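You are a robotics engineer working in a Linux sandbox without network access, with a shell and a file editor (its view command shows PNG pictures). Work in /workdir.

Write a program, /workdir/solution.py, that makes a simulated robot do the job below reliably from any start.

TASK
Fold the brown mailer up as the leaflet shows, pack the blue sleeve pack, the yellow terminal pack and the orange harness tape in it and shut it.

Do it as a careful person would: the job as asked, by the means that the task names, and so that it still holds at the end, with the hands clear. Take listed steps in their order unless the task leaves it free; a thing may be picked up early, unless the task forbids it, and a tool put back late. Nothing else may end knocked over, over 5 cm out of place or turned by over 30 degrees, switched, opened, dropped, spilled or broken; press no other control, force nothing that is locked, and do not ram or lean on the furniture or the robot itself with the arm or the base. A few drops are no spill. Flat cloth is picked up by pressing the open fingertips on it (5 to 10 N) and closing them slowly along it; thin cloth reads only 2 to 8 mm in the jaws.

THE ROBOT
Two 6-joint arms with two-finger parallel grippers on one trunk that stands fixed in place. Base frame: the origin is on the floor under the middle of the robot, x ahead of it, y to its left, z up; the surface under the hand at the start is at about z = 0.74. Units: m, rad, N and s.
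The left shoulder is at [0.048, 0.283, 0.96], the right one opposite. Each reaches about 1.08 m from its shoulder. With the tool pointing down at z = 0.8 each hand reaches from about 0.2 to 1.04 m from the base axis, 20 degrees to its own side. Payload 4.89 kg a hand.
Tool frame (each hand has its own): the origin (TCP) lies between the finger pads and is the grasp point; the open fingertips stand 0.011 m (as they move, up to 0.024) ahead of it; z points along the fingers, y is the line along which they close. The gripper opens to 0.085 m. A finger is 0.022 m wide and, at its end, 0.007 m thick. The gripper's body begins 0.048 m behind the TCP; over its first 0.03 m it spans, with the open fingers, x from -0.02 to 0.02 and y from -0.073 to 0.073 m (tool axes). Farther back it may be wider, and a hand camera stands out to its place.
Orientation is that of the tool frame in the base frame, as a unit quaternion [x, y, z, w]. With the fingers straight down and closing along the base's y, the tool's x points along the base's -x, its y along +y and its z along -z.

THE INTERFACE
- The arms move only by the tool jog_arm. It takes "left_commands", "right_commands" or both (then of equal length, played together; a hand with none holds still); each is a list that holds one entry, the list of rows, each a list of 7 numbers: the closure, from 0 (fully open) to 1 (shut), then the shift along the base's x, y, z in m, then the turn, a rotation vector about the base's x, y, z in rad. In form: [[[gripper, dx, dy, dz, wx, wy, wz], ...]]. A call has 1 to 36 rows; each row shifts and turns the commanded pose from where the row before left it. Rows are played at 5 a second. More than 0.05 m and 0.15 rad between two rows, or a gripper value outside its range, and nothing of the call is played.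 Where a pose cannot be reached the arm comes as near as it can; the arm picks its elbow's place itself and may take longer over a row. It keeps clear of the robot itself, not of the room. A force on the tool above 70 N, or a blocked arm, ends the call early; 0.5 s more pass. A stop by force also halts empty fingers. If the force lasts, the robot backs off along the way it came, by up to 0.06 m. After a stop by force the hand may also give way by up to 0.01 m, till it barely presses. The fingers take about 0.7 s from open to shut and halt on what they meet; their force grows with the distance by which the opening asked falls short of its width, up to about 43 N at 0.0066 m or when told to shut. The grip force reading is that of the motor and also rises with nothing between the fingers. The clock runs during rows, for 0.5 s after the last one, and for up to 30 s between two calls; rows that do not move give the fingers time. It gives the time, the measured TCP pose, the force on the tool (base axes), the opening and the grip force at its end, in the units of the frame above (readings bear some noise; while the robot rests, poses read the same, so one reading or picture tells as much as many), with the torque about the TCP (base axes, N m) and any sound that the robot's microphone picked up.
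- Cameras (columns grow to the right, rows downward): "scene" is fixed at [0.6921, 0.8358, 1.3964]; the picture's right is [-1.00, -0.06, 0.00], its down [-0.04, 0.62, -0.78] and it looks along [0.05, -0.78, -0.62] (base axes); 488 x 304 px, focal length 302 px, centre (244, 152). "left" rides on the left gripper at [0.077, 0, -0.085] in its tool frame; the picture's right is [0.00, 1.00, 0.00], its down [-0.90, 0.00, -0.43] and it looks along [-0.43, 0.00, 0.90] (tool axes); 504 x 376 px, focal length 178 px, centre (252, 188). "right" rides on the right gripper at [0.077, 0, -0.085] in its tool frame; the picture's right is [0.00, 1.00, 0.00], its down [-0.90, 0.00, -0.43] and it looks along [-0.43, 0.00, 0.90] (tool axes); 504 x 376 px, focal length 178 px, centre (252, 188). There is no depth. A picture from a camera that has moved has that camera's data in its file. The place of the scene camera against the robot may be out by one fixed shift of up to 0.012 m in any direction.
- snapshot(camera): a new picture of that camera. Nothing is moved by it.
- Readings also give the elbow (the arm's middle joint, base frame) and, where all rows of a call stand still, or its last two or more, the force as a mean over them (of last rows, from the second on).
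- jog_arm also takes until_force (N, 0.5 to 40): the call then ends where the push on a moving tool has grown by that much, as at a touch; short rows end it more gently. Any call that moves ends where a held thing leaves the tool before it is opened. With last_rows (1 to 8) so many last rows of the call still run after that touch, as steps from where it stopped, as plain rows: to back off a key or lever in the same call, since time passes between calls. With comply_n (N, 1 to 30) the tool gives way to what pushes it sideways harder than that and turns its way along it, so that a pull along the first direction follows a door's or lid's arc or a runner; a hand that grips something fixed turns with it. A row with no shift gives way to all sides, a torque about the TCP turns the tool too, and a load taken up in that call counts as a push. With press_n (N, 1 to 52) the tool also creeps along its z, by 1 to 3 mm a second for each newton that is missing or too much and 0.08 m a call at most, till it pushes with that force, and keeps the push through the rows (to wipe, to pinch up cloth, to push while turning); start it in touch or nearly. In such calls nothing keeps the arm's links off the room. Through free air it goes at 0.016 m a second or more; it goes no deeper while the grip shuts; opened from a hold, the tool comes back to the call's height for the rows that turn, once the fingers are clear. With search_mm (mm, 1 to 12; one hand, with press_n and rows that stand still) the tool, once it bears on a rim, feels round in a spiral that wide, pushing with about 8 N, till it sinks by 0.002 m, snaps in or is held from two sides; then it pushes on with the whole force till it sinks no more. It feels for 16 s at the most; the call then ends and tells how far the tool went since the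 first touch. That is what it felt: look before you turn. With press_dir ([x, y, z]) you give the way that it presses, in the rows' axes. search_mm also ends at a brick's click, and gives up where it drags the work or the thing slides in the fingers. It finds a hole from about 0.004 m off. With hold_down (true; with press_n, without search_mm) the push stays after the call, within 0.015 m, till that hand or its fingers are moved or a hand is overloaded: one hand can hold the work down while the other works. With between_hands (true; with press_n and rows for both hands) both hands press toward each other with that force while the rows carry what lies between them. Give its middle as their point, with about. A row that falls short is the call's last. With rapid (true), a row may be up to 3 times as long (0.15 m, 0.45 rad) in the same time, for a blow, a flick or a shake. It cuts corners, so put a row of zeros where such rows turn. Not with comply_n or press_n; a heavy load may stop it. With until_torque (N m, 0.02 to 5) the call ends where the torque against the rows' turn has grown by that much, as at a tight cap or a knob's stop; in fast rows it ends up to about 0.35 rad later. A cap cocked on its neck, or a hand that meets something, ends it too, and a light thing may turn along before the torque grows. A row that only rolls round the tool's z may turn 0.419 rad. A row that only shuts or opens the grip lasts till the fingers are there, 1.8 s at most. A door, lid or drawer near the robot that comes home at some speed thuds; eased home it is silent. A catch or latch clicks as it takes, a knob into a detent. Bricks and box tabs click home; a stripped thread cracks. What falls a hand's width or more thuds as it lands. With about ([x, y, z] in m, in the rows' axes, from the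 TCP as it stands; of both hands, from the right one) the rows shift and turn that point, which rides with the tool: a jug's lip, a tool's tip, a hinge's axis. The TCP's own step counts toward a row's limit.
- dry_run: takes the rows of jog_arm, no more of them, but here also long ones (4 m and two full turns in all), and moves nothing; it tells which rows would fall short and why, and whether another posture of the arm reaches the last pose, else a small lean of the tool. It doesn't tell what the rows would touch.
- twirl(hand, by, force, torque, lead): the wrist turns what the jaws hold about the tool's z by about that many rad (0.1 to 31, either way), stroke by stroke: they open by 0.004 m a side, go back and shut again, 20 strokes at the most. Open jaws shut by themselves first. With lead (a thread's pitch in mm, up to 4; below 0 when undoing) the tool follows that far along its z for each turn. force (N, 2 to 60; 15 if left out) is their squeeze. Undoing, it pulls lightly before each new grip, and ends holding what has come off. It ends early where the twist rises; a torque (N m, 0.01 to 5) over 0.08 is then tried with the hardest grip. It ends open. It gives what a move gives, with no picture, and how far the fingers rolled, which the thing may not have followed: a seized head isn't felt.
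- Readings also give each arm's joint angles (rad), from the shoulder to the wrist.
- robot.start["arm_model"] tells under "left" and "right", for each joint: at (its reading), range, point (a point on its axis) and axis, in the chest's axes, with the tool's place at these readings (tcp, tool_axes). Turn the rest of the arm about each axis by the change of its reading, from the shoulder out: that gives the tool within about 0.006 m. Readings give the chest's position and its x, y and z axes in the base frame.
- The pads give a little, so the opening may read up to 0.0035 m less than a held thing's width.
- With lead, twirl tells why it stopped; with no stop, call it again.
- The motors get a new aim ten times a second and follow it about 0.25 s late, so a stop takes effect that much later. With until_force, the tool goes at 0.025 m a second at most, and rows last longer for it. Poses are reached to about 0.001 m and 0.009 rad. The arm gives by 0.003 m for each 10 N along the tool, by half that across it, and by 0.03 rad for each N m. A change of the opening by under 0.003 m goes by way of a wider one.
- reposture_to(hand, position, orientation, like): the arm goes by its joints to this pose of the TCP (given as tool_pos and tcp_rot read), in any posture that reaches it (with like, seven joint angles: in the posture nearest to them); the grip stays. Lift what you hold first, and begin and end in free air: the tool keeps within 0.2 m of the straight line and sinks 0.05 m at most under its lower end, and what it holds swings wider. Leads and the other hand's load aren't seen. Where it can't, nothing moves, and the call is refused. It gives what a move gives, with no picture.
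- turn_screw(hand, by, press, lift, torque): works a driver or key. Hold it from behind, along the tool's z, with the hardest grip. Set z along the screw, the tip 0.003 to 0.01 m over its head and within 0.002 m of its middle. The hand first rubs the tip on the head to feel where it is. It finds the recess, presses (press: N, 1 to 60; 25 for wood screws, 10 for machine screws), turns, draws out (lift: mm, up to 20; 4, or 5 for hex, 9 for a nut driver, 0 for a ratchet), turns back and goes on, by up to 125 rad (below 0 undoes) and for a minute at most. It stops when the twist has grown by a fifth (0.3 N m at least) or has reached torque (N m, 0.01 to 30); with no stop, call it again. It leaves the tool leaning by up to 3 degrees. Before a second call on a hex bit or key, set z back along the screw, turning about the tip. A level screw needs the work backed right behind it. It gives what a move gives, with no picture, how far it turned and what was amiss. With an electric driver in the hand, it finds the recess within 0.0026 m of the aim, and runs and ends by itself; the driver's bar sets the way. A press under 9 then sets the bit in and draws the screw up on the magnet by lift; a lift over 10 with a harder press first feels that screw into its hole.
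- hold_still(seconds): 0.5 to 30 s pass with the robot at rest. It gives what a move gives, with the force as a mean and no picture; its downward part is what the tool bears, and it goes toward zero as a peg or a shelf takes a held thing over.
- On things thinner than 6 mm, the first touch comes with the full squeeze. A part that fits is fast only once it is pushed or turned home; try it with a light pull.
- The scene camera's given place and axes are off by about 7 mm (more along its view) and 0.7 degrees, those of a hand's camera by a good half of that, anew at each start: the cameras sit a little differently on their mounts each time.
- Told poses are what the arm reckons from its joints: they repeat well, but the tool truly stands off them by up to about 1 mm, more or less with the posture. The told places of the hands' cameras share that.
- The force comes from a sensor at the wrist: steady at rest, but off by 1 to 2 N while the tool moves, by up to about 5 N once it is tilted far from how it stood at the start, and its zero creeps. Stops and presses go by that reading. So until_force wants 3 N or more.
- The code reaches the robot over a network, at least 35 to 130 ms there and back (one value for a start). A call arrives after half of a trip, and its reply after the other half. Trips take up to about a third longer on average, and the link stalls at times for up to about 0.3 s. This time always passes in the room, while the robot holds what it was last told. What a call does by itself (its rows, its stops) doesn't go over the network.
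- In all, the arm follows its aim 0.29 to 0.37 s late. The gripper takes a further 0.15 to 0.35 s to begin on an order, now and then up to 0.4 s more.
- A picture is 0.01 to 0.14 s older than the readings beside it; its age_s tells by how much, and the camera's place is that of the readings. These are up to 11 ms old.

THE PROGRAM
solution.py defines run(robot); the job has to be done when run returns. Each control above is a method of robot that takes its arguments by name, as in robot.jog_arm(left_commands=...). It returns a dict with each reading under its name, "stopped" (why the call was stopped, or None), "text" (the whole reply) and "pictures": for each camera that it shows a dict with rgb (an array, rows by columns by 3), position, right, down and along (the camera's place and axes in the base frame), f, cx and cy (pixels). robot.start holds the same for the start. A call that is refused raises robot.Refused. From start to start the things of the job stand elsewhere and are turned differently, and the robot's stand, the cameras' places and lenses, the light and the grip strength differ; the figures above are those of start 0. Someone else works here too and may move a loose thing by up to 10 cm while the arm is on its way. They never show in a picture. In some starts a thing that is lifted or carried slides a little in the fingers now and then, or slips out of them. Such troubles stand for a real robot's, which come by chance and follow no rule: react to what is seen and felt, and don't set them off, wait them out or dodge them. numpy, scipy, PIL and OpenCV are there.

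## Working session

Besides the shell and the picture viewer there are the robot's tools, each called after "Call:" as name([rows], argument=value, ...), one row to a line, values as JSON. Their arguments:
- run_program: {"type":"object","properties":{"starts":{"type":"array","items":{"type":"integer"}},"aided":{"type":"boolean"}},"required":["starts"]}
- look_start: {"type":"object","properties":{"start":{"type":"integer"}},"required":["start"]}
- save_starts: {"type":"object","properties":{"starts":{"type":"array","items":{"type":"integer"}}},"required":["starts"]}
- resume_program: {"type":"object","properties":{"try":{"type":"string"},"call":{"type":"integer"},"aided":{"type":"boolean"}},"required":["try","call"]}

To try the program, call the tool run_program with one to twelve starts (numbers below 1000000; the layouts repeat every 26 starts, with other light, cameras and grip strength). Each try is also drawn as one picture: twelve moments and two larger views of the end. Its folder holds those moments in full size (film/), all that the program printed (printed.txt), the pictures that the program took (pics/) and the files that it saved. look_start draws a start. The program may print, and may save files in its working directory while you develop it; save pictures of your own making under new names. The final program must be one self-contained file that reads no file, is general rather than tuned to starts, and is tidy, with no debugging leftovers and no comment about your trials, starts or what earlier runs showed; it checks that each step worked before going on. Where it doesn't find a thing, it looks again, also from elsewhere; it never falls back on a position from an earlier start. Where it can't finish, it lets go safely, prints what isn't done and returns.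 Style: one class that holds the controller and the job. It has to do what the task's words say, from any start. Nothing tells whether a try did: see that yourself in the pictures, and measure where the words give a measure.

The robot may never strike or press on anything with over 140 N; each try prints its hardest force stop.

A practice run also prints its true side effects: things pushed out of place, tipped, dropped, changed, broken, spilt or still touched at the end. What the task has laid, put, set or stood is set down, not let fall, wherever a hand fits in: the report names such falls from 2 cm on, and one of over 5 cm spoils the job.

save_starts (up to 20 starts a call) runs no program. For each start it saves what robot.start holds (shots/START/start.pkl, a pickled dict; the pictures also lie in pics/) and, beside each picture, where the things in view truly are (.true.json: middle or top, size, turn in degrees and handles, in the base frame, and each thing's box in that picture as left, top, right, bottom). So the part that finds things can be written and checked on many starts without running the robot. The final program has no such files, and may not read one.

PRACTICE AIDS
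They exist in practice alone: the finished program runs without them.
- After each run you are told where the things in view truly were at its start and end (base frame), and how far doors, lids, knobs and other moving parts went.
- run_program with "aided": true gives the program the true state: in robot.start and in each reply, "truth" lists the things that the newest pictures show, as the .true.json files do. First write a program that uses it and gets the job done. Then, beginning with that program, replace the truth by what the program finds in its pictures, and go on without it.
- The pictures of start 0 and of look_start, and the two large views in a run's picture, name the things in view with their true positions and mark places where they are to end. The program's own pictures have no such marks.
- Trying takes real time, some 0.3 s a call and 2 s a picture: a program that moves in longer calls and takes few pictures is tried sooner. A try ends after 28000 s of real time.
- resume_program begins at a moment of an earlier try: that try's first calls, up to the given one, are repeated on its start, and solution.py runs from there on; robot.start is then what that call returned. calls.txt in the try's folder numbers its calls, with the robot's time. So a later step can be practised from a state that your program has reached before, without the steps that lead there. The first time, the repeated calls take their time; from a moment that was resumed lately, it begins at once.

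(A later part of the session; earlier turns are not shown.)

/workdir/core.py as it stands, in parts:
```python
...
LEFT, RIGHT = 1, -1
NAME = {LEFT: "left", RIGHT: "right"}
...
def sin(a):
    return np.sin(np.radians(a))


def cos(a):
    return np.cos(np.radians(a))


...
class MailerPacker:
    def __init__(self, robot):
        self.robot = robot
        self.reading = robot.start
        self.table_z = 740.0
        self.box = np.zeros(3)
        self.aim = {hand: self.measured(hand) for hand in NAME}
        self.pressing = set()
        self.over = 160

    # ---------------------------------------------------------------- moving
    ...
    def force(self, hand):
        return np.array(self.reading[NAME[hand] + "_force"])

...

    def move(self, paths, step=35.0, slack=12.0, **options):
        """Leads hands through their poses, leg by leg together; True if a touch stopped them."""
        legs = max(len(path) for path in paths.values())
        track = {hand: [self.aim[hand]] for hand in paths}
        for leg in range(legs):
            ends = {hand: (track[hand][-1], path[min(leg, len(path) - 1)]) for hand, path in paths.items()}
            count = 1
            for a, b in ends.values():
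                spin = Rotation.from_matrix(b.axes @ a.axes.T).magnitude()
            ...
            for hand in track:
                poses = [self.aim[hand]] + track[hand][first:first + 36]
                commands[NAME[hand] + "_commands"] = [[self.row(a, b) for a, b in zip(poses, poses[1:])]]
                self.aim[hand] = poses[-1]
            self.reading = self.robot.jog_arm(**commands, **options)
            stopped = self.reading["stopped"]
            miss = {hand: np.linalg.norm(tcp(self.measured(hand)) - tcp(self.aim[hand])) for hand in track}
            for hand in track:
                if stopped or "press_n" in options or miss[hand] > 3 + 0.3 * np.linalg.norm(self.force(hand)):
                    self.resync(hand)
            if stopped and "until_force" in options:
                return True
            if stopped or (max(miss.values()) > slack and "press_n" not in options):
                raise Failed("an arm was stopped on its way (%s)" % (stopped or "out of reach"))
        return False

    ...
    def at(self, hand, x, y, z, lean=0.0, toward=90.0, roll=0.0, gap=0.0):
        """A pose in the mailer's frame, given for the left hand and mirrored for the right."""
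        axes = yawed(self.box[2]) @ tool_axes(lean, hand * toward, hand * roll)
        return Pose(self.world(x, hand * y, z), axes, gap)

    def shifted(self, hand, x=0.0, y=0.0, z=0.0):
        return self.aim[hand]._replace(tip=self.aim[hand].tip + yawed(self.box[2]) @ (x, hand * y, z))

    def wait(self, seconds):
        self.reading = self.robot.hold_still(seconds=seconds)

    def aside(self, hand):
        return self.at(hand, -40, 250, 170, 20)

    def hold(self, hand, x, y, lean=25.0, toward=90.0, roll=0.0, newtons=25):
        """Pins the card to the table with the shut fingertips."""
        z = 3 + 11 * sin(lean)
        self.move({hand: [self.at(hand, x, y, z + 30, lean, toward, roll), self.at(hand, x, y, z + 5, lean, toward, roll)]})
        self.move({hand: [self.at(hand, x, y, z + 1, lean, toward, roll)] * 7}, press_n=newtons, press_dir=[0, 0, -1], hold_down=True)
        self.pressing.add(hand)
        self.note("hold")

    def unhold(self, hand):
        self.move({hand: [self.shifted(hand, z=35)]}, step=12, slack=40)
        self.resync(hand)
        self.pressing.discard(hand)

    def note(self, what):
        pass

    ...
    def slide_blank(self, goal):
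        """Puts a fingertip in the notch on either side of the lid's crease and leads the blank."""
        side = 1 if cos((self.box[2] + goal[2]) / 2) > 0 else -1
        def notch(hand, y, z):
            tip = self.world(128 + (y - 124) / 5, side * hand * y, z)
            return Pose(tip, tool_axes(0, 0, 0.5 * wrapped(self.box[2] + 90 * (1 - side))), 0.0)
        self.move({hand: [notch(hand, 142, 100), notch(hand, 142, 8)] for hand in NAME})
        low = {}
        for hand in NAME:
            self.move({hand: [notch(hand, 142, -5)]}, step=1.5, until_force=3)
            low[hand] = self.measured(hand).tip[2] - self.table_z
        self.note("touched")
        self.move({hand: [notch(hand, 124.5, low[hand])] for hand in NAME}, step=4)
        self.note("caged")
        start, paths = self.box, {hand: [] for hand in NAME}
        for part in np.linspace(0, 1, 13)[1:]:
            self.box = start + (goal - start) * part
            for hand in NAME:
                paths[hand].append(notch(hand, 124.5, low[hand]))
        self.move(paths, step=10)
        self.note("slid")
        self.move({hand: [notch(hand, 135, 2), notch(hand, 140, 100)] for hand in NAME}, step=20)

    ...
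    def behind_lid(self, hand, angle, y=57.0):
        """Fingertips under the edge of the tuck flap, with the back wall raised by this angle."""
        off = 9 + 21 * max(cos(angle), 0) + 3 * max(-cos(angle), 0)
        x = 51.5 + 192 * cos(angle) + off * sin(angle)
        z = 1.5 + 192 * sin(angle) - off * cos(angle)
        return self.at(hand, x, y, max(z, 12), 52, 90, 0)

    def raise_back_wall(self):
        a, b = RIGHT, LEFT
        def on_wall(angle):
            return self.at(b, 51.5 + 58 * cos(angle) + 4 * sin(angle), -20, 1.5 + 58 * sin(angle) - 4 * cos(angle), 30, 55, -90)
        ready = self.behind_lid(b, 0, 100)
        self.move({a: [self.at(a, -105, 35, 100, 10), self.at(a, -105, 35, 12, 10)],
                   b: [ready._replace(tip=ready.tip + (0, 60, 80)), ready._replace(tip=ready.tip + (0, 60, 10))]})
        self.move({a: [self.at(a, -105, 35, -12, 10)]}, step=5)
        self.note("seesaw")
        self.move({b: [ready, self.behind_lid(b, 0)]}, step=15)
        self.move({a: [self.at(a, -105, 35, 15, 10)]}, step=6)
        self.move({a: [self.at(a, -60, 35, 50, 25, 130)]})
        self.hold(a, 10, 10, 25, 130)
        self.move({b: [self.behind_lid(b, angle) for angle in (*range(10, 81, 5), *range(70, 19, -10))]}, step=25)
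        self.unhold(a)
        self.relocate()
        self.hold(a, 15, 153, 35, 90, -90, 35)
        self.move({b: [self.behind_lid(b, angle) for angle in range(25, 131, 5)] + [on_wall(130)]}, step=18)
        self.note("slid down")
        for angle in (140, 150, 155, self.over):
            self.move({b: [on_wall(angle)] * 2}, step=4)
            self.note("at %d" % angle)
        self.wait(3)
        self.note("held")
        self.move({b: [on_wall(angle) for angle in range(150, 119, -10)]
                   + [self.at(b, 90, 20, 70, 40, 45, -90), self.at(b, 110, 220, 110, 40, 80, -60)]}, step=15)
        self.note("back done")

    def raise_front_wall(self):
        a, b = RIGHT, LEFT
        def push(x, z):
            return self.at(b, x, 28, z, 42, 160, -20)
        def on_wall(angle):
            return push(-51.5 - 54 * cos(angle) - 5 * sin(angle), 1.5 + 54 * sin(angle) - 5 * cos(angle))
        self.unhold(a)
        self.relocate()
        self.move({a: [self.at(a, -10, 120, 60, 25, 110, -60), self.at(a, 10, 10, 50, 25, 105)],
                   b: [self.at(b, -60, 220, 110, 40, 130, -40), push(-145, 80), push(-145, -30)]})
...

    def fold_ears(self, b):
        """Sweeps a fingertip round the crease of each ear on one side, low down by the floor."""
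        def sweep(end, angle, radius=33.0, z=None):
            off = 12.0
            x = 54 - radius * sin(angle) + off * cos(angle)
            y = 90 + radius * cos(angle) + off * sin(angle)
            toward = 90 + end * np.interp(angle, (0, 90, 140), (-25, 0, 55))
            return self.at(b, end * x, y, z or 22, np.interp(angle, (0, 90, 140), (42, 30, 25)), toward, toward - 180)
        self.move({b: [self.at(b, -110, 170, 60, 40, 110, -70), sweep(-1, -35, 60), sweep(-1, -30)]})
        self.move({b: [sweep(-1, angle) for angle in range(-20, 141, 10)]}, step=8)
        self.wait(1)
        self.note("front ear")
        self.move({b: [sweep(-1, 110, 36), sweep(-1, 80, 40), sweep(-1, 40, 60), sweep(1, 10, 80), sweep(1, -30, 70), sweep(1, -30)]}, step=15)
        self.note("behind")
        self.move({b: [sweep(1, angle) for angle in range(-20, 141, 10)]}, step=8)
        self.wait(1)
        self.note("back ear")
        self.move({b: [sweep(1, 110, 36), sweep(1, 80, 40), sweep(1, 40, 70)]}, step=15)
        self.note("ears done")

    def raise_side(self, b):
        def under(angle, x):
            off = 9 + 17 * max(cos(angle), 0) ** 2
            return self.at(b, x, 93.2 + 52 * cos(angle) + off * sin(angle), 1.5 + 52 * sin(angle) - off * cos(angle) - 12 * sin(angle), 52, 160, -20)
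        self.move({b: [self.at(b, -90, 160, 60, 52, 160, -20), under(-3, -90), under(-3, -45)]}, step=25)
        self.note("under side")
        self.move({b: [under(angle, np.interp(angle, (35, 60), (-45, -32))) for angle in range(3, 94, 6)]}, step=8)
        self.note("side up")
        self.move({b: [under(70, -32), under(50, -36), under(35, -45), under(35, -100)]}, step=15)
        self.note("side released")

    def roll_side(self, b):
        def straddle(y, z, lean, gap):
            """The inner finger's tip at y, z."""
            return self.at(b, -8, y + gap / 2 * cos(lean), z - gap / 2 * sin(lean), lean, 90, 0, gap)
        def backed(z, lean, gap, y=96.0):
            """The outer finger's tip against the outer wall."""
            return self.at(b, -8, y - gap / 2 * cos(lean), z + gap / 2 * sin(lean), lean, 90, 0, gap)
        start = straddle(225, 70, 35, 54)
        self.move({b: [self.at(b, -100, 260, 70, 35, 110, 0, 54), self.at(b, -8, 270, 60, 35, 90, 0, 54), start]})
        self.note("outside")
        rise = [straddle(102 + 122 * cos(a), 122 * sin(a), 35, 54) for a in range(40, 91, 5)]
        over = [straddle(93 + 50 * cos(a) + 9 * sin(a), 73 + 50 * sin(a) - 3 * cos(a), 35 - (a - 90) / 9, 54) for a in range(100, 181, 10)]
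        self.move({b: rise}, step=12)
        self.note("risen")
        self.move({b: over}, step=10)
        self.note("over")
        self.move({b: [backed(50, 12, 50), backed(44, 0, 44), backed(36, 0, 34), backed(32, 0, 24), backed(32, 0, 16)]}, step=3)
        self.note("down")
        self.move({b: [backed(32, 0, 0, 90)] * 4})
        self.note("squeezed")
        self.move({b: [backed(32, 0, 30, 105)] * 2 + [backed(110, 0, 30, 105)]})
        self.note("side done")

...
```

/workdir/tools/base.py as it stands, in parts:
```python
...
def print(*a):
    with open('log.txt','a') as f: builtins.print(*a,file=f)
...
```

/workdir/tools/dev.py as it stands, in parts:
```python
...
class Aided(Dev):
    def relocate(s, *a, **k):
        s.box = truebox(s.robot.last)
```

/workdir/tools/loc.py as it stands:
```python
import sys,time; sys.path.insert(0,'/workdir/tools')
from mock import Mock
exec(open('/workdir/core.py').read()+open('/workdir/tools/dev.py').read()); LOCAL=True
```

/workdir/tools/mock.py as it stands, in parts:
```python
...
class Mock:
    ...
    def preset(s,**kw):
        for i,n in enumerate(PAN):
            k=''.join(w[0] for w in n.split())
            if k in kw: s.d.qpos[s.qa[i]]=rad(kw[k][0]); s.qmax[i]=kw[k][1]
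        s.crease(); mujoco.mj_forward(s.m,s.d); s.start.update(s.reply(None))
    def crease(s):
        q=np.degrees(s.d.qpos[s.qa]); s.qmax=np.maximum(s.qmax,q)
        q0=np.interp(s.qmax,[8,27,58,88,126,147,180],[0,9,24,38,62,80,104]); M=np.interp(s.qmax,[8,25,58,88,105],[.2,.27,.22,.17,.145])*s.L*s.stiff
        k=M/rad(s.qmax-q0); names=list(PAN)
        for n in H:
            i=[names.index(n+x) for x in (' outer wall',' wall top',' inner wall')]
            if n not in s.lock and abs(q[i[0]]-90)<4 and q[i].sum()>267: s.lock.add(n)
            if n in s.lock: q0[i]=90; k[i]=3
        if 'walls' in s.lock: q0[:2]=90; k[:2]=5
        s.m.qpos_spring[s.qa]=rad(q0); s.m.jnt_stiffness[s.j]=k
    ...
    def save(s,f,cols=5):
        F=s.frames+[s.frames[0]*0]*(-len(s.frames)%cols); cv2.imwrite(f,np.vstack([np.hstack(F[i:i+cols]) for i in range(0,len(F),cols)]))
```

```bash
cd /workdir; python3 - <<'E'
s=open('core.py').read()
a=s.index("    def raise_back_wall"); b=s.index("    def fold_ears")
s=s[:a]+'''    def raise_back_wall(self):
        a, b = RIGHT, LEFT
        ready = self.behind_lid(b, 0, 100)
        self.move({a: [self.at(a, -105, 35, 100, 10), self.at(a, -105, 35, 12, 10)],
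                   b: [ready._replace(tip=ready.tip + (0, 60, 80)), ready._replace(tip=ready.tip + (0, 60, 10))]})
        self.move({a: [self.at(a, -105, 35, -12, 10)]}, step=5)
        self.note("seesaw")
        self.move({b: [ready, self.behind_lid(b, 0)]}, step=15)
        self.move({a: [self.at(a, -105, 35, 15, 10)]}, step=6)
        self.move({a: [self.at(a, -60, 35, 50, 25, 130)]})
        self.hold(a, 10, 10, 25, 130)
        self.move({b: [self.behind_lid(b, angle) for angle in (*range(10, 81, 5), *range(70, 19, -10))]}, step=25)
        self.unhold(a)
        self.relocate()
        self.hold(a, 15, 153, 35, 90, -90)
        self.move({b: [self.behind_lid(b, angle) for angle in (*range(25, 136, 5), 139)]}, step=18)
        self.wait(3)
        self.note("138")
        self.move({b: [self.behind_lid(b, angle) for angle in range(130, 54, -5)] + [self.behind_lid(b, 55, 200)]}, step=25)
        self.unhold(a)
        self.note("back done")

    def at_front(self, hand, x, z, y=28.0):
        return self.at(hand, x, y, z, 42, 160, -20)

    def raise_front_wall(self):
        a, b = RIGHT, LEFT
        self.relocate()
        self.move({a: [self.at(a, 5, 25, 60, 25)], b: [self.at(b, -40, 200, 150, 40, 130, -40), self.at_front(b, -145, 80), self.at_front(b, -145, -30)]})
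        self.hold(a, 22, 10)
        self.move({b: [self.at_front(b, x, z) for x, z in ((-115, -30), (-115, -5), (-108, 15), (-90, 33), (-60, 38), (-19, 33))]}, step=7)
        self.wait(3)
        self.note("133")
        self.move({b: [self.at_front(b, -100, 33)]}, step=8)
        self.note("front done")

'''+s[b:]
s=s.replace("        self.over = 160\n","")
s=s.replace("for angle in range(3, 94, 6)]}, step=8)","for angle in range(3, 88, 6)]}, step=8)")
s=s[:s.index("        self.move({b: [backed(50, 12, 50)")]+'''        self.move({b: [backed(50, 12, 50), backed(44, 0, 44), backed(36, 0, 34), backed(32, 0, 24, 95), backed(32, 0, 16, 94.5)]}, step=3)
        self.note("down")

    def pinch_side(self, hand, gap):
        self.move({hand: [self.at(hand, -14, 89.7, 32, gap=gap)] * 5})
        self.note("pinch %.1f" % gap)

    def swap_hold(self, hand):
        other = -hand
        self.unhold(other)
        self.move({other: [self.at(other, 0, 20, 120, 25), self.aside(other)], hand: [self.shifted(hand, z=100), self.aside(hand)]})
        self.relocate()
        self.move({hand: [self.at(hand, 0, 20, 120, 22)]})
        self.hold(hand, 5, 10, 22)

    def fold_sides(self):
        self.fold_ears(LEFT)
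        self.swap_hold(LEFT)
        self.fold_ears(RIGHT)
        self.raise_side(RIGHT)
        self.swap_hold(RIGHT)
        self.raise_side(LEFT)
        self.roll_side(LEFT)
        self.pinch_side(LEFT, 11)
        self.square_walls()

    def square_walls(self):
        a = RIGHT
        self.unhold(a)
        self.move({a: [self.at(a, 0, 20, 140, 25), self.at(a, 0, 220, 190, 40), self.behind_lid(a, 48, 200), self.behind_lid(a, 48)]})
        self.note("behind")
        for angle in (70, 80, 90, 95, 98):
            self.move({a: [self.behind_lid(a, angle)]}, step=12)
            self.note("lid %d" % angle)
        self.pinch_side(LEFT, 7.5)
        self.move({a: [self.behind_lid(a, 80), self.behind_lid(a, 70), self.behind_lid(a, 70, 200)]})
        self.note("back free")
        self.move({a: [self.at(a, -100, 200, 190, 40, 130, -20), self.at_front(a, -130, 110, -30), self.at_front(a, -105, 52, -30)]})
        for x in (-80, -70, -62, -59, -57):
            self.move({a: [self.at_front(a, x, 52, -30)]}, step=4)
            self.note("front %d" % x)
        self.move({a: [self.at_front(a, -105, 52, -30), self.at_front(a, -130, 80, 150)]})
        self.note("front free")
        self.relocate()
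        self.roll_side(a)
        for gap in (12, 9, 5):
            self.pinch_side(a, gap)
'''
s=s.replace("self.at(b, -8, y + gap","self.at(b, -14, y + gap").replace("self.at(b, -8, y - gap","self.at(b, -14, y - gap")
a=s.index("        low = {}"); b=s.index('        self.note("slid")')
s=s[:a]+'''        self.move({hand: [notch(hand, 142, 1)] * 8 for hand in NAME}, step=4, press_n=6)
        low = {hand: self.aim[hand].tip[2] - self.table_z for hand in NAME}
        self.note("touched")
        start, paths = self.box, {hand: [notch(hand, 133, low[hand]), notch(hand, 127, low[hand]), notch(hand, 122, low[hand])] for hand in NAME}
        for part in np.linspace(0, 1, 13)[1:]:
            self.box = start + (goal - start) * part
            for hand in NAME:
                paths[hand].append(notch(hand, 122, low[hand]))
        self.move(paths, step=10, press_n=6)
'''+s[b:]
s=s.replace("notch(hand, 135, 2), notch(hand, 140, 100)","notch(hand, 128, 4), notch(hand, 140, 100)")
open('core.py','w').write(s)
E
cat > t1.py <<'E'
exec(open('/workdir/tools/loc.py').read())
r=Mock(box=(0.58,0,0),edge=.555); r.preset(fw=(76,134),bw=(72,138)); j=Aided(r); j.relocate(); t=time.time()
try:
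    j.move({h:[j.aside(h)] for h in NAME}); j.hold(RIGHT,22,10)
    j.fold_sides()
except Failed as e: print(e)
r.frames=r.frames[-20:]
r.save('v/a.png'); print(time.time()-t,r.t)
E
python3 t1.py | sed -e 's/floor\/[LR] pad. [0-9]*,* *//g' -e 's/ g0.0//g' | cut -c1-230 | tail -n +11
```

```text
[15] hold: L(5,11,4 F-0,-2,25) R(-40,-250,170 F-0,0,0) bw=68 fw=68 lbe=70 lfe=70 | d -0.0,0.1,-0.0 
       | 
[18] front ear: L(5,11,4 F0,0,25) R(-23,-73,22 F0,-1,1) bw=66 fw=76 lbe=68 lfe=70 rfe=135 | d 0.1,0.4,0.1 
      gap=16 | R follb/R front ear 3, L front ear/L outer wall 1, R front ear/R pada 4, R cam/R lid wing 0
[19] behind: L(5,11,4 F-0,0,25) R(81,-113,22 F-0,0,0) bw=67 fw=71 lbe=68 lfe=71 rfe=76 | d 0.1,0.4,0.1 
       | R front ear/R pada 1
[21] back ear: L(5,11,4 F-0,0,25) R(23,-73,22 F-0,-1,1) bw=75 fw=67 lbe=68 lfe=71 rbe=134 rfe=78 | d 0.0,0.5,-0.0 
      gap=22 | R back ear/R folla 3, L plug/lid 1, R back ear/R padb 3, R front ear/R knucklea 3
[22] ears done: L(5,11,4 F-0,0,25) R(18,-151,22 F0,-0,-0) bw=72 fw=68 lbe=68 lfe=71 rbe=78 rfe=69 | d 0.0,0.5,-0.0 
       | R back ear/R padb 1
[23] under side: L(5,11,4 F-0,0,25) R(-45,-144,-27 F0,-0,0) bw=70 fw=68 lbe=68 lfe=71 rbe=75 rfe=69 | d 0.0,0.5,-0.0 
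      rlim=15 rz=-11 rplate=25 | 
[24] side up: L(5,11,4 F1,0,25) R(-32,-105,41 F-0,-2,-1) bw=68 fw=67 lbe=68 lfe=71 rbe=88 rfe=88 row=87 | d 0.4,0.5,0.3 
      rz=-7 | R outer wall/R pada 3, R outer wall/R padb 5, R folla/R outer wall 3, R front ear/R outer wall 0, R back ear/R outer wall 0
[25] side released: L(5,11,4 F0,0,25) R(-100,-148,8 F-0,0,-0) bw=68 fw=68 lbe=67 lfe=71 rbe=77 rfe=77 row=39 | d 0.4,0.6,0.3 
      rz=23 rplate=16 | R folla/R outer wall 1
[30] hold: L(-39,250,170 F0,0,0) R(5,-11,4 F-0,2,25) bw=68 fw=68 lbe=67 lfe=71 rbe=73 rfe=73 row=36 | d 0.0,-0.1,0.0 
      rlim=13 rz=23 rplate=16 | 
[31] under side: L(-45,144,-27 F0,0,0) R(5,-11,4 F-0,0,25) bw=68 fw=69 lbe=67 lfe=71 rbe=72 rfe=72 row=36 | d 0.0,-0.2,0.0 
      llim=14 lz=-11 lplate=25 | 
[32] side up: L(-32,105,41 F-0,2,-1) R(5,-11,4 F1,-0,25) bw=67 fw=67 lbe=88 lfe=88 low=87 rbe=71 rfe=72 row=36 | d 0.5,-0.3,-0.4 
      lz=-7 | L outer wall/L padb 3, L outer wall/L pada 5, L front ear/L outer wall 1, L back ear/L outer wall 1, L follb/L outer wall 3
[33] side released: L(-100,148,8 F-0,-0,-0) R(5,-11,4 F0,-0,25) bw=67 fw=68 lbe=74 lfe=77 low=40 rbe=71 rfe=71 row=36 | d 0.4,-0.3,-0.3 
      lz=23 lplate=16 | L back ear/L outer wall 0, L follb/L outer wall 1
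[34] outside: L(-14,247,55 g54.0 F-0,-0,-0) R(5,-11,4 F0,-0,25) bw=67 fw=68 lbe=72 lfe=76 low=38 rbe=71 rfe=71 row=35 | d 0.4,-0.3,-0.3 
      llim=12 lplate=34 | 
[35] risen: L(-14,124,107 g53.9 F-0,1,0) R(5,-11,4 F0,-0,25) bw=66 fw=67 lbe=87 lfe=87 liw=6 low=83 lwt=7 rbe=71 rfe=71 row=35 | d 0.4,-0.3,-0.3 
       | L follb/L inner wall 1, L back ear/L outer wall 1, L front ear/L outer wall 0
[36] over: L(-14,68,65 g54.2 F-0,3,2) R(5,-11,4 F0,-0,25) bw=66 fw=67 lbe=94 lfe=94 liw=15 low=92 lwt=72 rbe=71 rfe=71 row=35 | d 0.4,-0.4,-0.3 
       | L front ear/L outer wall 1, L back ear/L outer wall 1, L follb/L inner wall 1, L inner wall/L padb 2, L outer wall/L pada 5
[37] down: L(-14,87,32 g16.0 F-0,0,1) R(5,-11,4 F0,-0,25) bw=66 fw=67 lbe=90 lfe=90 liw=71 low=90 lwt=100 rbe=71 rfe=71 row=35 | d 0.4,-0.5,-0.3 
      gap=1 | L front ear/L outer wall 1, L back ear/L outer wall 1, L outer wall/L pada 2, L inner wall/L padb 2, L front ear/L wall top 5, L front ear/L inner wall 1, L back ear/L wall top 3, L back ear/L inner wall 0
[38] pinch 11.0: L(-14,90,32 g10.8 F-0,0,0) R(5,-11,4 F0,-0,25) bw=66 fw=67 lbe=90 lfe=90 liw=90 low=90 lwt=90 rbe=70 rfe=71 row=35 | d 0.4,-0.5,-0.3 
      gap=6 | L front ear/L outer wall 0, L back ear/L outer wall 0
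[40] behind: L(-14,90,32 g10.8 F-0,0,0) R(197,-57,129 F-0,0,0) bw=66 fw=67 lbe=90 lfe=90 liw=90 low=90 lwt=90 rbe=70 rfe=71 row=35 | d 0.4,-0.5,-0.3 
      gap=-0 | L front ear/L outer wall 0, L back ear/L outer wall 0
[41] lid 70: L(-14,90,32 g10.8 F0,-0,0) R(132,-57,176 F0,-0,-0) bw=68 fw=67 lbe=90 lfe=90 liw=90 low=90 lwt=90 rbe=70 rfe=71 row=35 | d 0.4,-0.5,-0.3 t2
       | L front ear/L outer wall 0, L back ear/L outer wall 0, R padb/tuck flap 0
[42] lid 80: L(-14,90,32 g10.8 F-0,-0,-0) R(97,-57,188 F0,-0,-0) bw=71 fw=67 lbe=90 lfe=90 liw=90 low=90 lwt=90 rbe=70 rfe=71 row=35 | d -2.4,-0.7,-1.5 t8
       | L front ear/L outer wall 0, R padb/tuck flap 0, L back ear/L outer wall 1, L back ear/L wall top 1
[43] lid 90: L(-14,90,32 g11.5 F-2,1,0) R(61,-58,194 F1,-2,1) bw=72 fw=67 lbe=90 lfe=90 liw=91 low=90 lwt=90 l=8 rbe=70 rfe=71 row=35 | d -9.6,-1.2,-5.3 t9
       | L front ear/L outer wall 0, R knucklea/tuck flap 2, R padb/tuck flap 3, L back ear/L outer wall 0, L back ear/L wall top 11, L outer wall/L pada 6, L inner wall/L padb 4, L back ear/L inner wall 0
[44] lid 95: L(-15,90,32 g12.0 F-3,1,1) R(44,-57,194 F2,-1,1) bw=73 fw=67 lbe=90 lfe=90 liw=91 low=90 lwt=90 l=11 rbe=70 rfe=71 row=35 | d -10.7,-1.2,-7.1 t11
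       | L front ear/L outer wall 0, L front ear/L inner wall 0, R padb/tuck flap 2, L back ear/L outer wall 1, L back ear/L wall top 16, L back ear/L inner wall 0, L outer wall/L pada 7, L inner wall/L padb 9, R pada/tuck flap 1
[45] lid 98: L(-15,90,33 g12.3 F-3,2,2) R(34,-57,193 F2,-1,1) bw=73 fw=67 lbe=90 lfe=90 liw=91 low=90 lwt=90 l=14 rbe=70 rfe=71 row=35 | d -11.5,-1.1,-7.9 t12
       | L front ear/L outer wall 0, L front ear/L inner wall 0, R pada/tuck flap 2, R padb/tuck flap 0, L back ear/L outer wall 1, L back ear/L wall top 18, L back ear/L inner wall 1, L outer wall/L pada 6, L inner wall/L padb 10
[46] pinch 7.5: L(-15,90,33 g11.0 F-4,1,2) R(35,-57,193 F4,-1,1) bw=73 fw=67 lbe=89 lfe=89 liw=91 low=89 lwt=90 l=14 rbe=70 rfe=71 row=35 | d -7.9,-1.2,-5.9 t13
       | L front ear/L outer wall 1, L front ear/L inner wall 2, L plug/lid 1, R pada/tuck flap 4, L lid wing/L plug 2, L back ear/L outer wall 3, L back ear/L wall top 18, L back ear/L inner wall 3, L outer wall/L pada 19, L inne
[47] back free: L(-14,90,32 g9.4 F0,-0,-0) R(132,-200,176 F0,-0,-0) bw=71 fw=67 lbe=90 lfe=90 liw=90 low=90 lwt=90 l=3 rbe=70 rfe=71 row=36 | d -0.4,-0.7,0.1 t11
       | L front ear/L outer wall 1, L front ear/L inner wall 2, L back ear/L wall top 17, L back ear/L inner wall 2, L outer wall/L pada 15, L inner wall/L padb 7, L back ear/L outer wall 1
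   !! 49 right off [-3.6 -0.7  2.6] 0.1 deg [-12.6  -1.8   6.5] [ 38.  37.   0. 125. 202. 102.  14.]
[49] front -80: L(-13,90,33 g9.8 F7,2,2) R(-84,29,55 F-13,-2,7) bw=71 fw=73 lbe=90 lfe=90 liw=91 low=90 lwt=90 l=3 rbe=70 rfe=71 row=37 | d 7.7,0.4,2.5 t12
       | L front ear/L outer wall 1, L front ear/L inner wall 2, L back ear/L outer wall 1, L back ear/L wall top 4, L back ear/L inner wall 2, L outer wall/L pada 17, L inner wall/L padb 13, front wall/R pada 15, L front ear/L wa
   !! 50 right off [-6.4 -1.6  5.2] 0.1 deg [-21.6  -4.3  13.8] [ 38.  38.   0. 124. 202. 102.  13.]
[50] front -70: L(-12,90,33 g10.6 F11,5,2) R(-76,28,57 F-22,-4,14) bw=71 fw=74 lbe=90 lfe=90 liw=91 low=90 lwt=90 l=3 rbe=70 rfe=71 row=37 | d 14.1,1.8,4.9 t12
       | front wall/R pada 25, L front ear/L outer wall 1, L front ear/L wall top 54, L front ear/L inner wall 3, L back ear/L outer wall 1, L back ear/L wall top 1, L back ear/L inner wall 3, L outer wall/L pada 23, L inner wall/
   !! 51 right off [-8.6 -2.3  7.6] 0.2 deg [-28.8  -6.2  20.7] [ 37.  38.   0. 123. 202. 101.  13.]
[51] front -62: L(-11,91,33 g11.2 F15,6,2) R(-71,28,60 F-29,-6,21) bw=71 fw=74 lbe=90 lfe=90 liw=91 low=90 lwt=89 l=3 rbe=70 rfe=71 row=37 | d 18.6,2.9,6.8 t11
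      gap=22 | front wall/R pada 31, front wall/R padb 6, L front ear/L outer wall 2, L front ear/L wall top 68, L front ear/L inner wall 3, L back ear/L outer wall 1, L back ear/L wall top 1, L back ear/L inner wall 4, L outer wa
   !! 52 right off [-9.3 -2.3  8.7] 0.2 deg [-30.8  -5.8  24.2] [ 37.  38.   0. 122. 201. 101.  13.]
an arm was stopped on its way (out of reach)
27.532496690750122 120.99999999999307
```

```bash
cd /workdir; head -14 runs/008_start18/log.txt | cut -c1-150; grep -v '>>' runs/006_start18/log.txt | sed -n 14,50p | cut -c1-130
```

```text
box [0.6728, -0.0124, -0.0089]
[1] 125: L [-32.   30.6  32.5] [-3.  -2.2  0.7] R [ 16.1 -51.2   2.4] [ 1.2 -0.1 23.9] | fw=125 | [0. 0. 1.] (-90.0, 0)
[2] rel: L [-90.2  30.2  33.6] [ 0.5 -1.   0.1] R [ 16.1 -51.2   2.4] [ 0.7 -0.1 24.2] | fw=68 | [0. 0. 1.] (-90.0, 0)
[3] 125: L [-32.1  30.   32.7] [-3.2 -1.3  0.6] R [ 16.1 -51.2   2.4] [ 1.3 -0.1 23.9] | fw=125 | [0. 0. 1.] (-90.0, 0)
[4] rel: L [-90.1  30.5  32.9] [ 0.4 -1.9 -0.1] R [ 16.1 -51.2   2.4] [ 1.  -0.1 23.6] | fw=70 | [0. 0. 1.] (-90.0, 0)
[5] 125: L [-31.4  30.2  32.9] [-3.3 -1.6  0.5] R [ 16.1 -51.2   2.4] [ 0.9  0.2 23.7] | fw=126 | [0. 0. 1.] (-90.0, 0)
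[6] rel: L [-90.3  30.1  33.6] [ 0.5 -1.6  0.3] R [ 16.1 -51.2   2.4] [ 0.3 -0.3 23.7] | fw=71 | [0. 0. 1.] (-90.0, 0)
[7] 125: L [-31.8  30.5  33.1] [-2.7 -0.8  1.1] R [ 16.1 -51.2   2.4] [ 0.8 -0.6 23.8] | fw=125 | [0. 0. 1.] (-90.0, 0)
[7] 15s: L [-31.8  30.5  33.1] [-2.2 -0.7  1.3] R [ 16.1 -51.3   2.4] [ 1.1 -0.3 23.4] | fw=125 | [0. 0. 1.] (-90.0, 0)
[8] rel: L [-90.3  30.3  32.8] [ 0.6 -1.6  0.2] R [ 16.1 -51.3   2.4] [ 0.7 -0.4 23.6] | fw=73 | [0. 0. 1.] (-90.0, 0)
[9] 133: L [-25.   30.   32.9] [-4.1 -1.8  1.5] R [ 16.1 -51.3   2.4] [ 1.1 -0.2 23.5] | fw=132 | [0. 0. 1.] (-91.0, 0)
[10] rel: L [-90.1  30.6  33.6] [ 0.4 -1.4  0.1] R [ 16.1 -51.3   2.4] [ 0.7 -0.5 24. ] | fw=75 | [0. 0. 1.] (-91.0, 0)
--- x 10N
box [0.6728, -0.0124, -0.0115]
[9] 12 deg: L [ 24.2 147.7  24.3] [ 0.5  0.1 -0.1] R [ 11.1 -39.8   2.5] [-6.1 -2.4 24.1] |  | [0. 1. 1.] (-90.0, 0)
[]
[10] 16 deg: L [ 24.  123.2  28.9] [ 0.2 -0.3 -0.2] R [ 11.2 -39.8   2.5] [-6.4 -2.5 24. ] |  | [0. 1. 1.] (-90.0, 0)
[]
[11] 22 deg: L [ 24.  105.9  40.2] [ 0.2  0.3 -0.1] R [ 11.2 -39.8   2.5] [-5.8 -2.4 24.1] |  | [0. 1. 1.] (-90.0, 0)
[]
[12] 30 deg: L [24.5 85.3 54. ] [-0.1 -0.  -0.3] R [ 11.2 -39.6   2.6] [-6.2 -2.2 23.6] |  | [0. 1. 1.] (-90.0, 0)
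[]
[13] 40 deg: L [24.5 59.5 68. ] [ 0.3 -0.4 -0.2] R [ 11.2 -39.6   2.6] [-5.7 -2.2 23.9] |  | [0. 1. 1.] (-90.0, 0)
[]
[14] s0: L [24.5 59.5 68. ] [ 0.3 -0.4 -0.2] R [ 11.2 -39.6   2.6] [-5.7 -2.2 23.9] |  | [0. 1. 1.] (-90.0, 0)
[15] released: L [ 25.5 280.   99.4] [ 0.  -0.2  0. ] R [ 11.4 -39.5   2.6] [-5.  -2.2 25.4] |  | [0. 1. 1.] (-90.0, 0)
[17] press: L [-99.5 280.3 129.1] [ 0.4 -0.5  0.1] R [-0.3  0.9  2.3] [-3.8  0.5 12. ] |  | [ 0. -0.  1.] (-90.0, 0)
[18] dragged: L [-99.3 280.3 128.9] [-0.1 -0.3  0. ] R [-72.5   0.1   1.2] [ 5.4  0.1 11.4] |  | [-61.  -1.   1.] (-88.0, 0)
[19] s1: L [-99.3 280.3 128.9] [-0.1 -0.3  0. ] R [-72.5   0.1   1.2] [ 5.4  0.1 11.4] |  | [-61.  -1.   1.] (-88.0, 0)
box [0.669, -0.014, -0.0074]
[21] hold: L [-38.7 280.6 129.1] [ 0.3 -0.4 -0.4] R [ 17.8 -50.3   2.8] [-5.  -1.9 23.5] |  | [-1. -0.  1.] (-88.0, 0)
[23] under: L [-149.9   51.   -11. ] [-0.3 -1.7  0.2] R [ 17.9 -50.1   2.7] [-5.1 -1.3 25.7] |  | [0. 0. 1.] (-88.0, 0)
[24] s2: L [-149.9   51.   -11. ] [-0.3 -1.7  0.2] R [ 17.9 -50.1   2.7] [-5.1 -1.3 25.7] |  | [0. 0. 1.] (-88.0, 0)
[25] lift: L [-124.3   50.7  -13.5] [-1.6 -2.4 -0.5] R [ 17.9 -50.1   2.7] [-4.8 -1.5 25.2] | fw=2 | [0. 0. 1.] (-88.0, 0)
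[26] lift: L [-118.1   50.9  -12.4] [-2.5 -1.2 -1.9] R [ 18.1 -50.1   2.7] [-4.1 -1.4 25.1] | fw=7 | [-0.  1.  1.] (-88.0, 0)
[27] lift: L [-115.6   51.4   -9.4] [-3.6 -0.7 -2.1] R [ 18.4 -50.    2.5] [-4.3 -1.4 25.2] | fw=10 | [-0.  1.  1.] (-89.0, 0)
[28] lift: L [-115.1   51.1   -6.9] [-3.1 -0.2 -2.6] R [ 18.5 -50.    2.5] [-3.9 -1.9 25.1] | fw=12 | [-0.  1.  1.] (-89.0, 0)
[29] lift: L [-114.4   51.    -3.2] [-2.1 -2.4 -2.4] R [ 18.5 -50.    2.5] [-3.3 -1.6 25.1] | fw=15 | [1. 1. 1.] (-89.0, 0)
[30] lift: L [-112.9   51.4    0.8] [-1.6 -2.2 -3.6] R [ 18.7 -49.9   2.5] [-3.3 -1.4 25.2] | fw=18 | [1. 1. 1.] (-89.0, 0)
[31] lift: L [-111.    51.4    6.3] [-2.3 -0.8 -3. ] R [ 18.7 -49.9   2.5] [-2.9 -1.4 24.8] | fw=23 | [1. 1. 1.] (-89.0, 0)
[32] lift: L [-108.1   51.8   10.8] [-4.  -0.6 -2.2] R [ 18.9 -49.9   2.5] [-2.5 -1.  24.9] | fw=27 | [1. 1. 1.] (-89.0, 0)
[33] released: L [-133.8   51.3   -1.8] [ 0.4 -1.7  0.3] R [ 19.2 -49.7   2.5] [-2.2 -1.  25. ] | fw=10 | [1. 1. 1.] (-89.0, 0)
[35] push 60: L [-83.5  51.9  30. ] [-3.8 -1.5 -3. ] R [ 19.6 -49.6   2.5] [-1.3 -0.3 24.8] | fw=58 | [2. 1. 1.] (-89.0, 0)
[36] released: L [-113.7   51.7   10.9] [ 0.1 -1.8  0.4] R [ 19.5 -49.6   2.5] [-1.2 -0.8 24.2] | fw=27 | [2. 1. 1.] (-89.0, 0)
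[37] push 90: L [-59.4  51.4  30.7] [-4.5 -0.  -1.9] R [ 19.6 -49.6   2.7] [-0.4 -0.4 23.7] | fw=88 | [3. 1. 1.] (-90.0, 0)
[38] released: L [-114.2   51.7   10.2] [ 0.4 -1.7  0.2] R [ 19.7 -49.6   2.7] [-0.3 -0.7 24.2] | fw=43 | [3. 1. 1.] (-90.0, 0)
[39] push 110: L [-46.   51.3  31.3] [-4.1 -1.9 -0.1] R [ 20.1 -49.5   2.7] [ 0.9 -0.4 23.4] | fw=105 | [4. 2. 1.] (-90.0, 0)
[40] released: L [-114.3   51.5   10.2] [ 0.2 -1.7  0.5] R [ 20.  -49.5   2.7] [ 0.6 -0.1 23.3] | fw=53 | [4. 2. 1.] (-90.0, 0)
[41] push 130: L [-27.8  50.2  31.2] [-3.7 -2.2  0.7] R [ 20.  -49.5   2.7] [ 0.8 -0.2 23.4] | fw=126 | [4. 2. 1.] (-90.0, 0)
[42] released: L [-114.8   51.     9.8] [ 0.4 -1.7  0.4] R [ 20.  -49.5   2.7] [ 0.7  0.1 24. ] | fw=65 | [4. 2. 1.] (-90.0, 0)
[42] 10s: L [-114.8   51.     9.8] [ 0.6 -1.5  0.1] R [ 20.  -49.6   2.7] [ 0.8 -0.2 23.9] | fw=65 | [4. 2. 1.] (-90.0, 0)
```

```bash
cd /workdir; python3 - <<'E'
s=open('core.py').read()
a=s.index("    def raise_back_wall"); b=s.index("    def fold_ears")
s=s[:a]+'''    def lift_lid(self):
        a, b = RIGHT, LEFT
        ready = self.behind_lid(b, 0, 100)
        self.move({a: [self.at(a, -105, 35, 100, 10), self.at(a, -105, 35, 12, 10)],
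                   b: [ready._replace(tip=ready.tip + (0, 60, 80)), ready._replace(tip=ready.tip + (0, 60, 10))]})
        self.move({a: [self.at(a, -105, 35, -12, 10)]}, step=5)
        self.note("seesaw")
        self.move({b: [ready, self.behind_lid(b, 0)]}, step=15)
        self.move({a: [self.at(a, -105, 35, 15, 10)]}, step=6)
        self.move({a: [self.at(a, -60, 35, 50, 25, 110)]})
        self.hold(a, 30, 5, 25, 110)
        self.move({b: [self.behind_lid(b, angle) for angle in (*range(10, 76, 5), *range(65, 14, -10))] + [self.behind_lid(b, 15, 170)]}, step=25)
        self.note("lid lifted")

    def at_front(self, hand, x, z, y=28.0):
        return self.at(hand, x, y, z, 42, 160, -20)

    def crease(self, hand, on_wall):
        for _ in range(3):
            self.move({hand: [on_wall(angle) for angle in (100, 115, 130, 140, 146, 150, 153)] + [on_wall(153)] * 12}, step=8, slack=20, sync=False)
            self.note("creased")
            self.move({hand: [on_wall(angle) for angle in (145, 130, 115, 100, 85, 70)]}, step=10)
            self.note("rest")

    def raise_front_wall(self):
        b = LEFT
        def on_wall(angle):
            off = np.interp(angle, (90, 135, 160), (10, 3, 6))
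            return self.at_front(b, -51.5 - 54 * cos(angle) - off * sin(angle), 1.5 + 54 * sin(angle) - off * cos(angle))
        self.relocate()
        self.move({b: [self.at(b, 0, 200, 100, 40, 130, -20), self.at_front(b, -145, 80), self.at_front(b, -145, -30)]})
        self.move({b: [self.at_front(b, x, z) for x, z in ((-115, -30), (-115, -5), (-108, 15), (-90, 33))] + [on_wall(80)]}, step=7)
        self.crease(b, on_wall)
        self.move({b: [self.at_front(b, -110, 80)]})
        self.note("front done")

    def raise_back_wall(self):
        a, b = RIGHT, LEFT
        def on_wall(angle):
            return self.at(b, 51.5 + 56 * cos(angle) + 4 * sin(angle), 0, 1.5 + 56 * sin(angle) - 4 * cos(angle), np.interp(angle, (85, 130), (45, 30)), 45, -110)
        self.unhold(a)
        self.relocate()
        self.move({a: [self.at(a, 10, 60, 60, 25, 90, -30), self.at(a, 15, 153, 50, 35, 90, -90)],
                   b: [self.at(b, -40, 200, 130, 40, 130, -20), self.behind_lid(b, 15, 190)]})
        self.hold(a, 15, 153, 35, 90, -90, 30)
        self.move({b: [self.behind_lid(b, angle) for angle in range(15, 131, 5)] + [on_wall(130)]}, step=18)
        self.crease(b, lambda angle: on_wall(max(angle, 85)))
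        self.move({b: [self.at(b, 90, 40, 70, 45, 50, -110), self.at(b, 120, 220, 110, 40, 80, -90)]}, step=20)
        self.note("back done")
        self.unhold(a)
        self.relocate()
        self.move({a: [self.at(a, -20, 153, 80, 35, 90, -90), self.at(a, -20, 100, 80, 25), self.at(a, -10, 15, 50, 22)]})
        self.hold(a, -5, 10, 22)

'''+s[b:]
s=s.replace("slack=12.0, **options","slack=12.0, sync=True, **options").replace("or miss[hand] > 3 + 0.3 * np.linalg.norm(self.force(hand)):","or (sync and miss[hand] > 3 + 0.6 * np.linalg.norm(self.force(hand))):")
s=s.replace("self.hold(hand, 5, 10, 22)","self.hold(hand, -5, 10, 22)").replace("self.at(other, 0, 20, 120, 25)","self.at(other, -20, 20, 120, 25)").replace("self.at(hand, 0, 20, 120, 22)","self.at(hand, -20, 20, 120, 22)")
s=s.replace("self.move({b: [self.at(b, -110, 170, 60, 40, 110, -70), sweep","self.move({b: [self.at(b, -20, 230, 110, 40, 100, -80), self.at(b, -110, 190, 60, 40, 110, -70), sweep")
s=s[:s.index("        self.pinch_side(LEFT, 11)")]
open('core.py','w').write(s)
s=open('tools/mock.py').read()
s=s.replace("[0,9,24,38,62,80,104]","[0,9,24,38,62,83,104]")
open('tools/mock.py','w').write(s)
E
cat > f.sh <<'E'
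#!/bin/bash
sed -e 's/floor\/[LR] pad. [0-9]*,* *//g' -e 's/ g0.0//g' -e 's/-0\b/0/g' | grep -v '^ *| *$' | cut -c1-${1:-230}
E
chmod +x f.sh
cat > t1.py <<'E'
exec(open('/workdir/tools/loc.py').read())
r=Mock(box=(0.70,0,0),edge=.675); j=Aided(r); j.relocate(); t=time.time()
try:
    j.lift_lid(); j.raise_front_wall(); j.raise_back_wall(); j.fold_ears(LEFT)
except Failed as e: print(e)
r.frames=r.frames[-15:]
r.save('v/a.png'); print(time.time()-t,r.t)
E
python3 t1.py | ./f.sh | grep -v '!!'
```

```text
[2] seesaw: L(244,160,22 F0,0,0) R(-105,-35,-12 F0,0,1)  | d 0.8,0.0,0.0 t12
       | front wall/R pada 1
[7] hold: L(244,57,12 F0,1,-1) R(30,-6,5 F1,1,25) bw=8 l=6 | d 0.6,0.2,0.3 
       | front wall/R pada 1, L follb/tuck flap 1, 
[8] lid lifted: L(245,170,23 F0,0,0) R(29,-6,5 F0,0,25) bw=27 | d 0.7,0.2,0.3 
      lsv=58 | L follb/tuck flap 3, L pada/tuck flap 1
[11] creased: L(-10,29,36 F-13,0,17) R(31,-6,5 F4,0,25) bw=26 fw=142 lfe=-7 rfe=-7 | d 1.4,0.1,0.4 
      lz=36 gap=12 | front wall/L padb 23, L front ear/L outer wall 23, R front ear/R outer wall 23, front wall/L pada 1, front wall/R linkb 4
[12] rest: L(-79,28,49 F0,0,0) R(30,-6,5 F0,0,25) bw=25 fw=84 | d 1.4,0.1,0.4 
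      gap=13 | front wall/L padb 9, L front ear/L outer wall 12, R front ear/R outer wall 12
[13] creased: L(-10,29,36 F-13,0,17) R(31,-6,5 F5,0,25) bw=25 fw=141 lfe=-6 rfe=-6 | d 2.3,0.2,0.7 
      gap=12 | front wall/L padb 23, L front ear/L outer wall 21, R front ear/R outer wall 21, front wall/R linkb 5, front wall/L pada 1
[14] rest: L(-79,28,49 F0,0,0) R(30,-6,5 F1,0,25) bw=25 fw=84 | d 2.2,0.2,0.7 
      gap=13 | front wall/L padb 8, L front ear/L outer wall 12, R front ear/R outer wall 12
[15] creased: L(-10,29,36 F-13,0,16) R(31,-6,5 F6,0,25) bw=25 fw=140 lfe=-6 rfe=-6 | d 3.1,0.3,-1.1 
      gap=12 | front wall/L padb 23, L front ear/L outer wall 20, R front ear/R outer wall 20, front wall/R linkb 5, front wall/L pada 1, front wall/R linka 2
[16] rest: L(-79,28,49 F0,0,0) R(30,-6,5 F1,0,25) bw=25 fw=84 | d 3.0,0.3,-1.1 
      gap=13 | front wall/L padb 4, L front ear/L outer wall 11, R front ear/R outer wall 11
[17] front done: L(-110,28,80 F0,0,0) R(30,-6,5 F0,0,25) bw=25 fw=83 | d 3.0,0.3,-1.1 
[21] hold: L(245,190,23 F0,0,0) R(15,-154,9 F0,3,30) bw=22 fw=80 | d -5.8,0.3,0.1 
      lsv=51 | R outer wall/R pada 8, R outer wall/R padb 8
[24] creased: L(5,1,33 F5,0,9) R(15,-155,9 F0,0,29) bw=136 fw=78 lbe=-3 rbe=-3 | d -19.2,-1.5,4.4 
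      lsv=42 | R outer wall/R pada 13, R outer wall/R padb 13, L follb/tuck flap 1, R front ear/R outer wall 1, L pada/tuck flap 1, R back ear/R outer wall 16, L padb/tuck flap 1, L pada/lid 3, back wall/L pada 12, back wall/L fol
[25] rest: L(60,0,57 F0,0,0) R(15,-154,9 F0,1,30) bw=81 fw=79 | d -21.5,-1.7,5.2 
      lsv=44 | back wall/L pada 3, R outer wall/R pada 10, R outer wall/R padb 10, R pada/R wall top 3, back wall/L follb 1, L knuckleb/lid 1
[26] creased: L(4,0,32 F3,0,5) R(15,-154,9 F0,1,30) bw=131 fw=78 | d -24.3,-2.4,6.2 
      lsv=58 | L knuckleb/lid 1, R outer wall/R pada 11, R outer wall/R padb 12, R pada/R wall top 4, back wall/L follb 3, back wall/L pada 8, L back ear/L outer wall 8, R back ear/R outer wall 8
[27] rest: L(60,0,57 F0,0,0) R(15,-154,9 F0,2,29) bw=78 fw=79 | d -26.3,-2.7,6.9 
      lsv=44 | back wall/L pada 2, R outer wall/R pada 10, R outer wall/R padb 10, R pada/R wall top 4, L knuckleb/lid 0
[28] creased: L(4,0,31 F1,0,2) R(15,-154,9 F0,1,30) bw=127 fw=78 | d -29.4,-3.7,7.9 
      lsv=58 | R outer wall/R pada 11, R outer wall/R padb 11, R pada/R wall top 4, L knuckleb/lid 1, back wall/L follb 1, back wall/L pada 4, L back ear/L outer wall 2, R back ear/R outer wall 2
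[29] rest: L(60,0,57 F0,0,0) R(15,-154,9 F0,2,30) bw=76 fw=79 | d -31.4,-4.1,8.6 
      lsv=44 | R outer wall/R pada 9, R outer wall/R padb 9, R pada/R wall top 3, back wall/L pada 1, back wall/L follb 2, L knuckleb/lid 0
[30] back done: L(120,220,110 F0,0,0) R(15,-154,9 F0,1,30) bw=61 fw=79 | d -30.5,-3.9,8.3 
      lsv=40 | R outer wall/R pada 11, R outer wall/R padb 11, R pada/R wall top 4
[34] hold: L(181,201,110 F0,0,0) R(-5,-11,4 F0,1,25) bw=66 fw=78 | d 0.0,0.1,0.0 
an arm was stopped on its way (out of reach)
31.981591939926147 112.99999999999466
```

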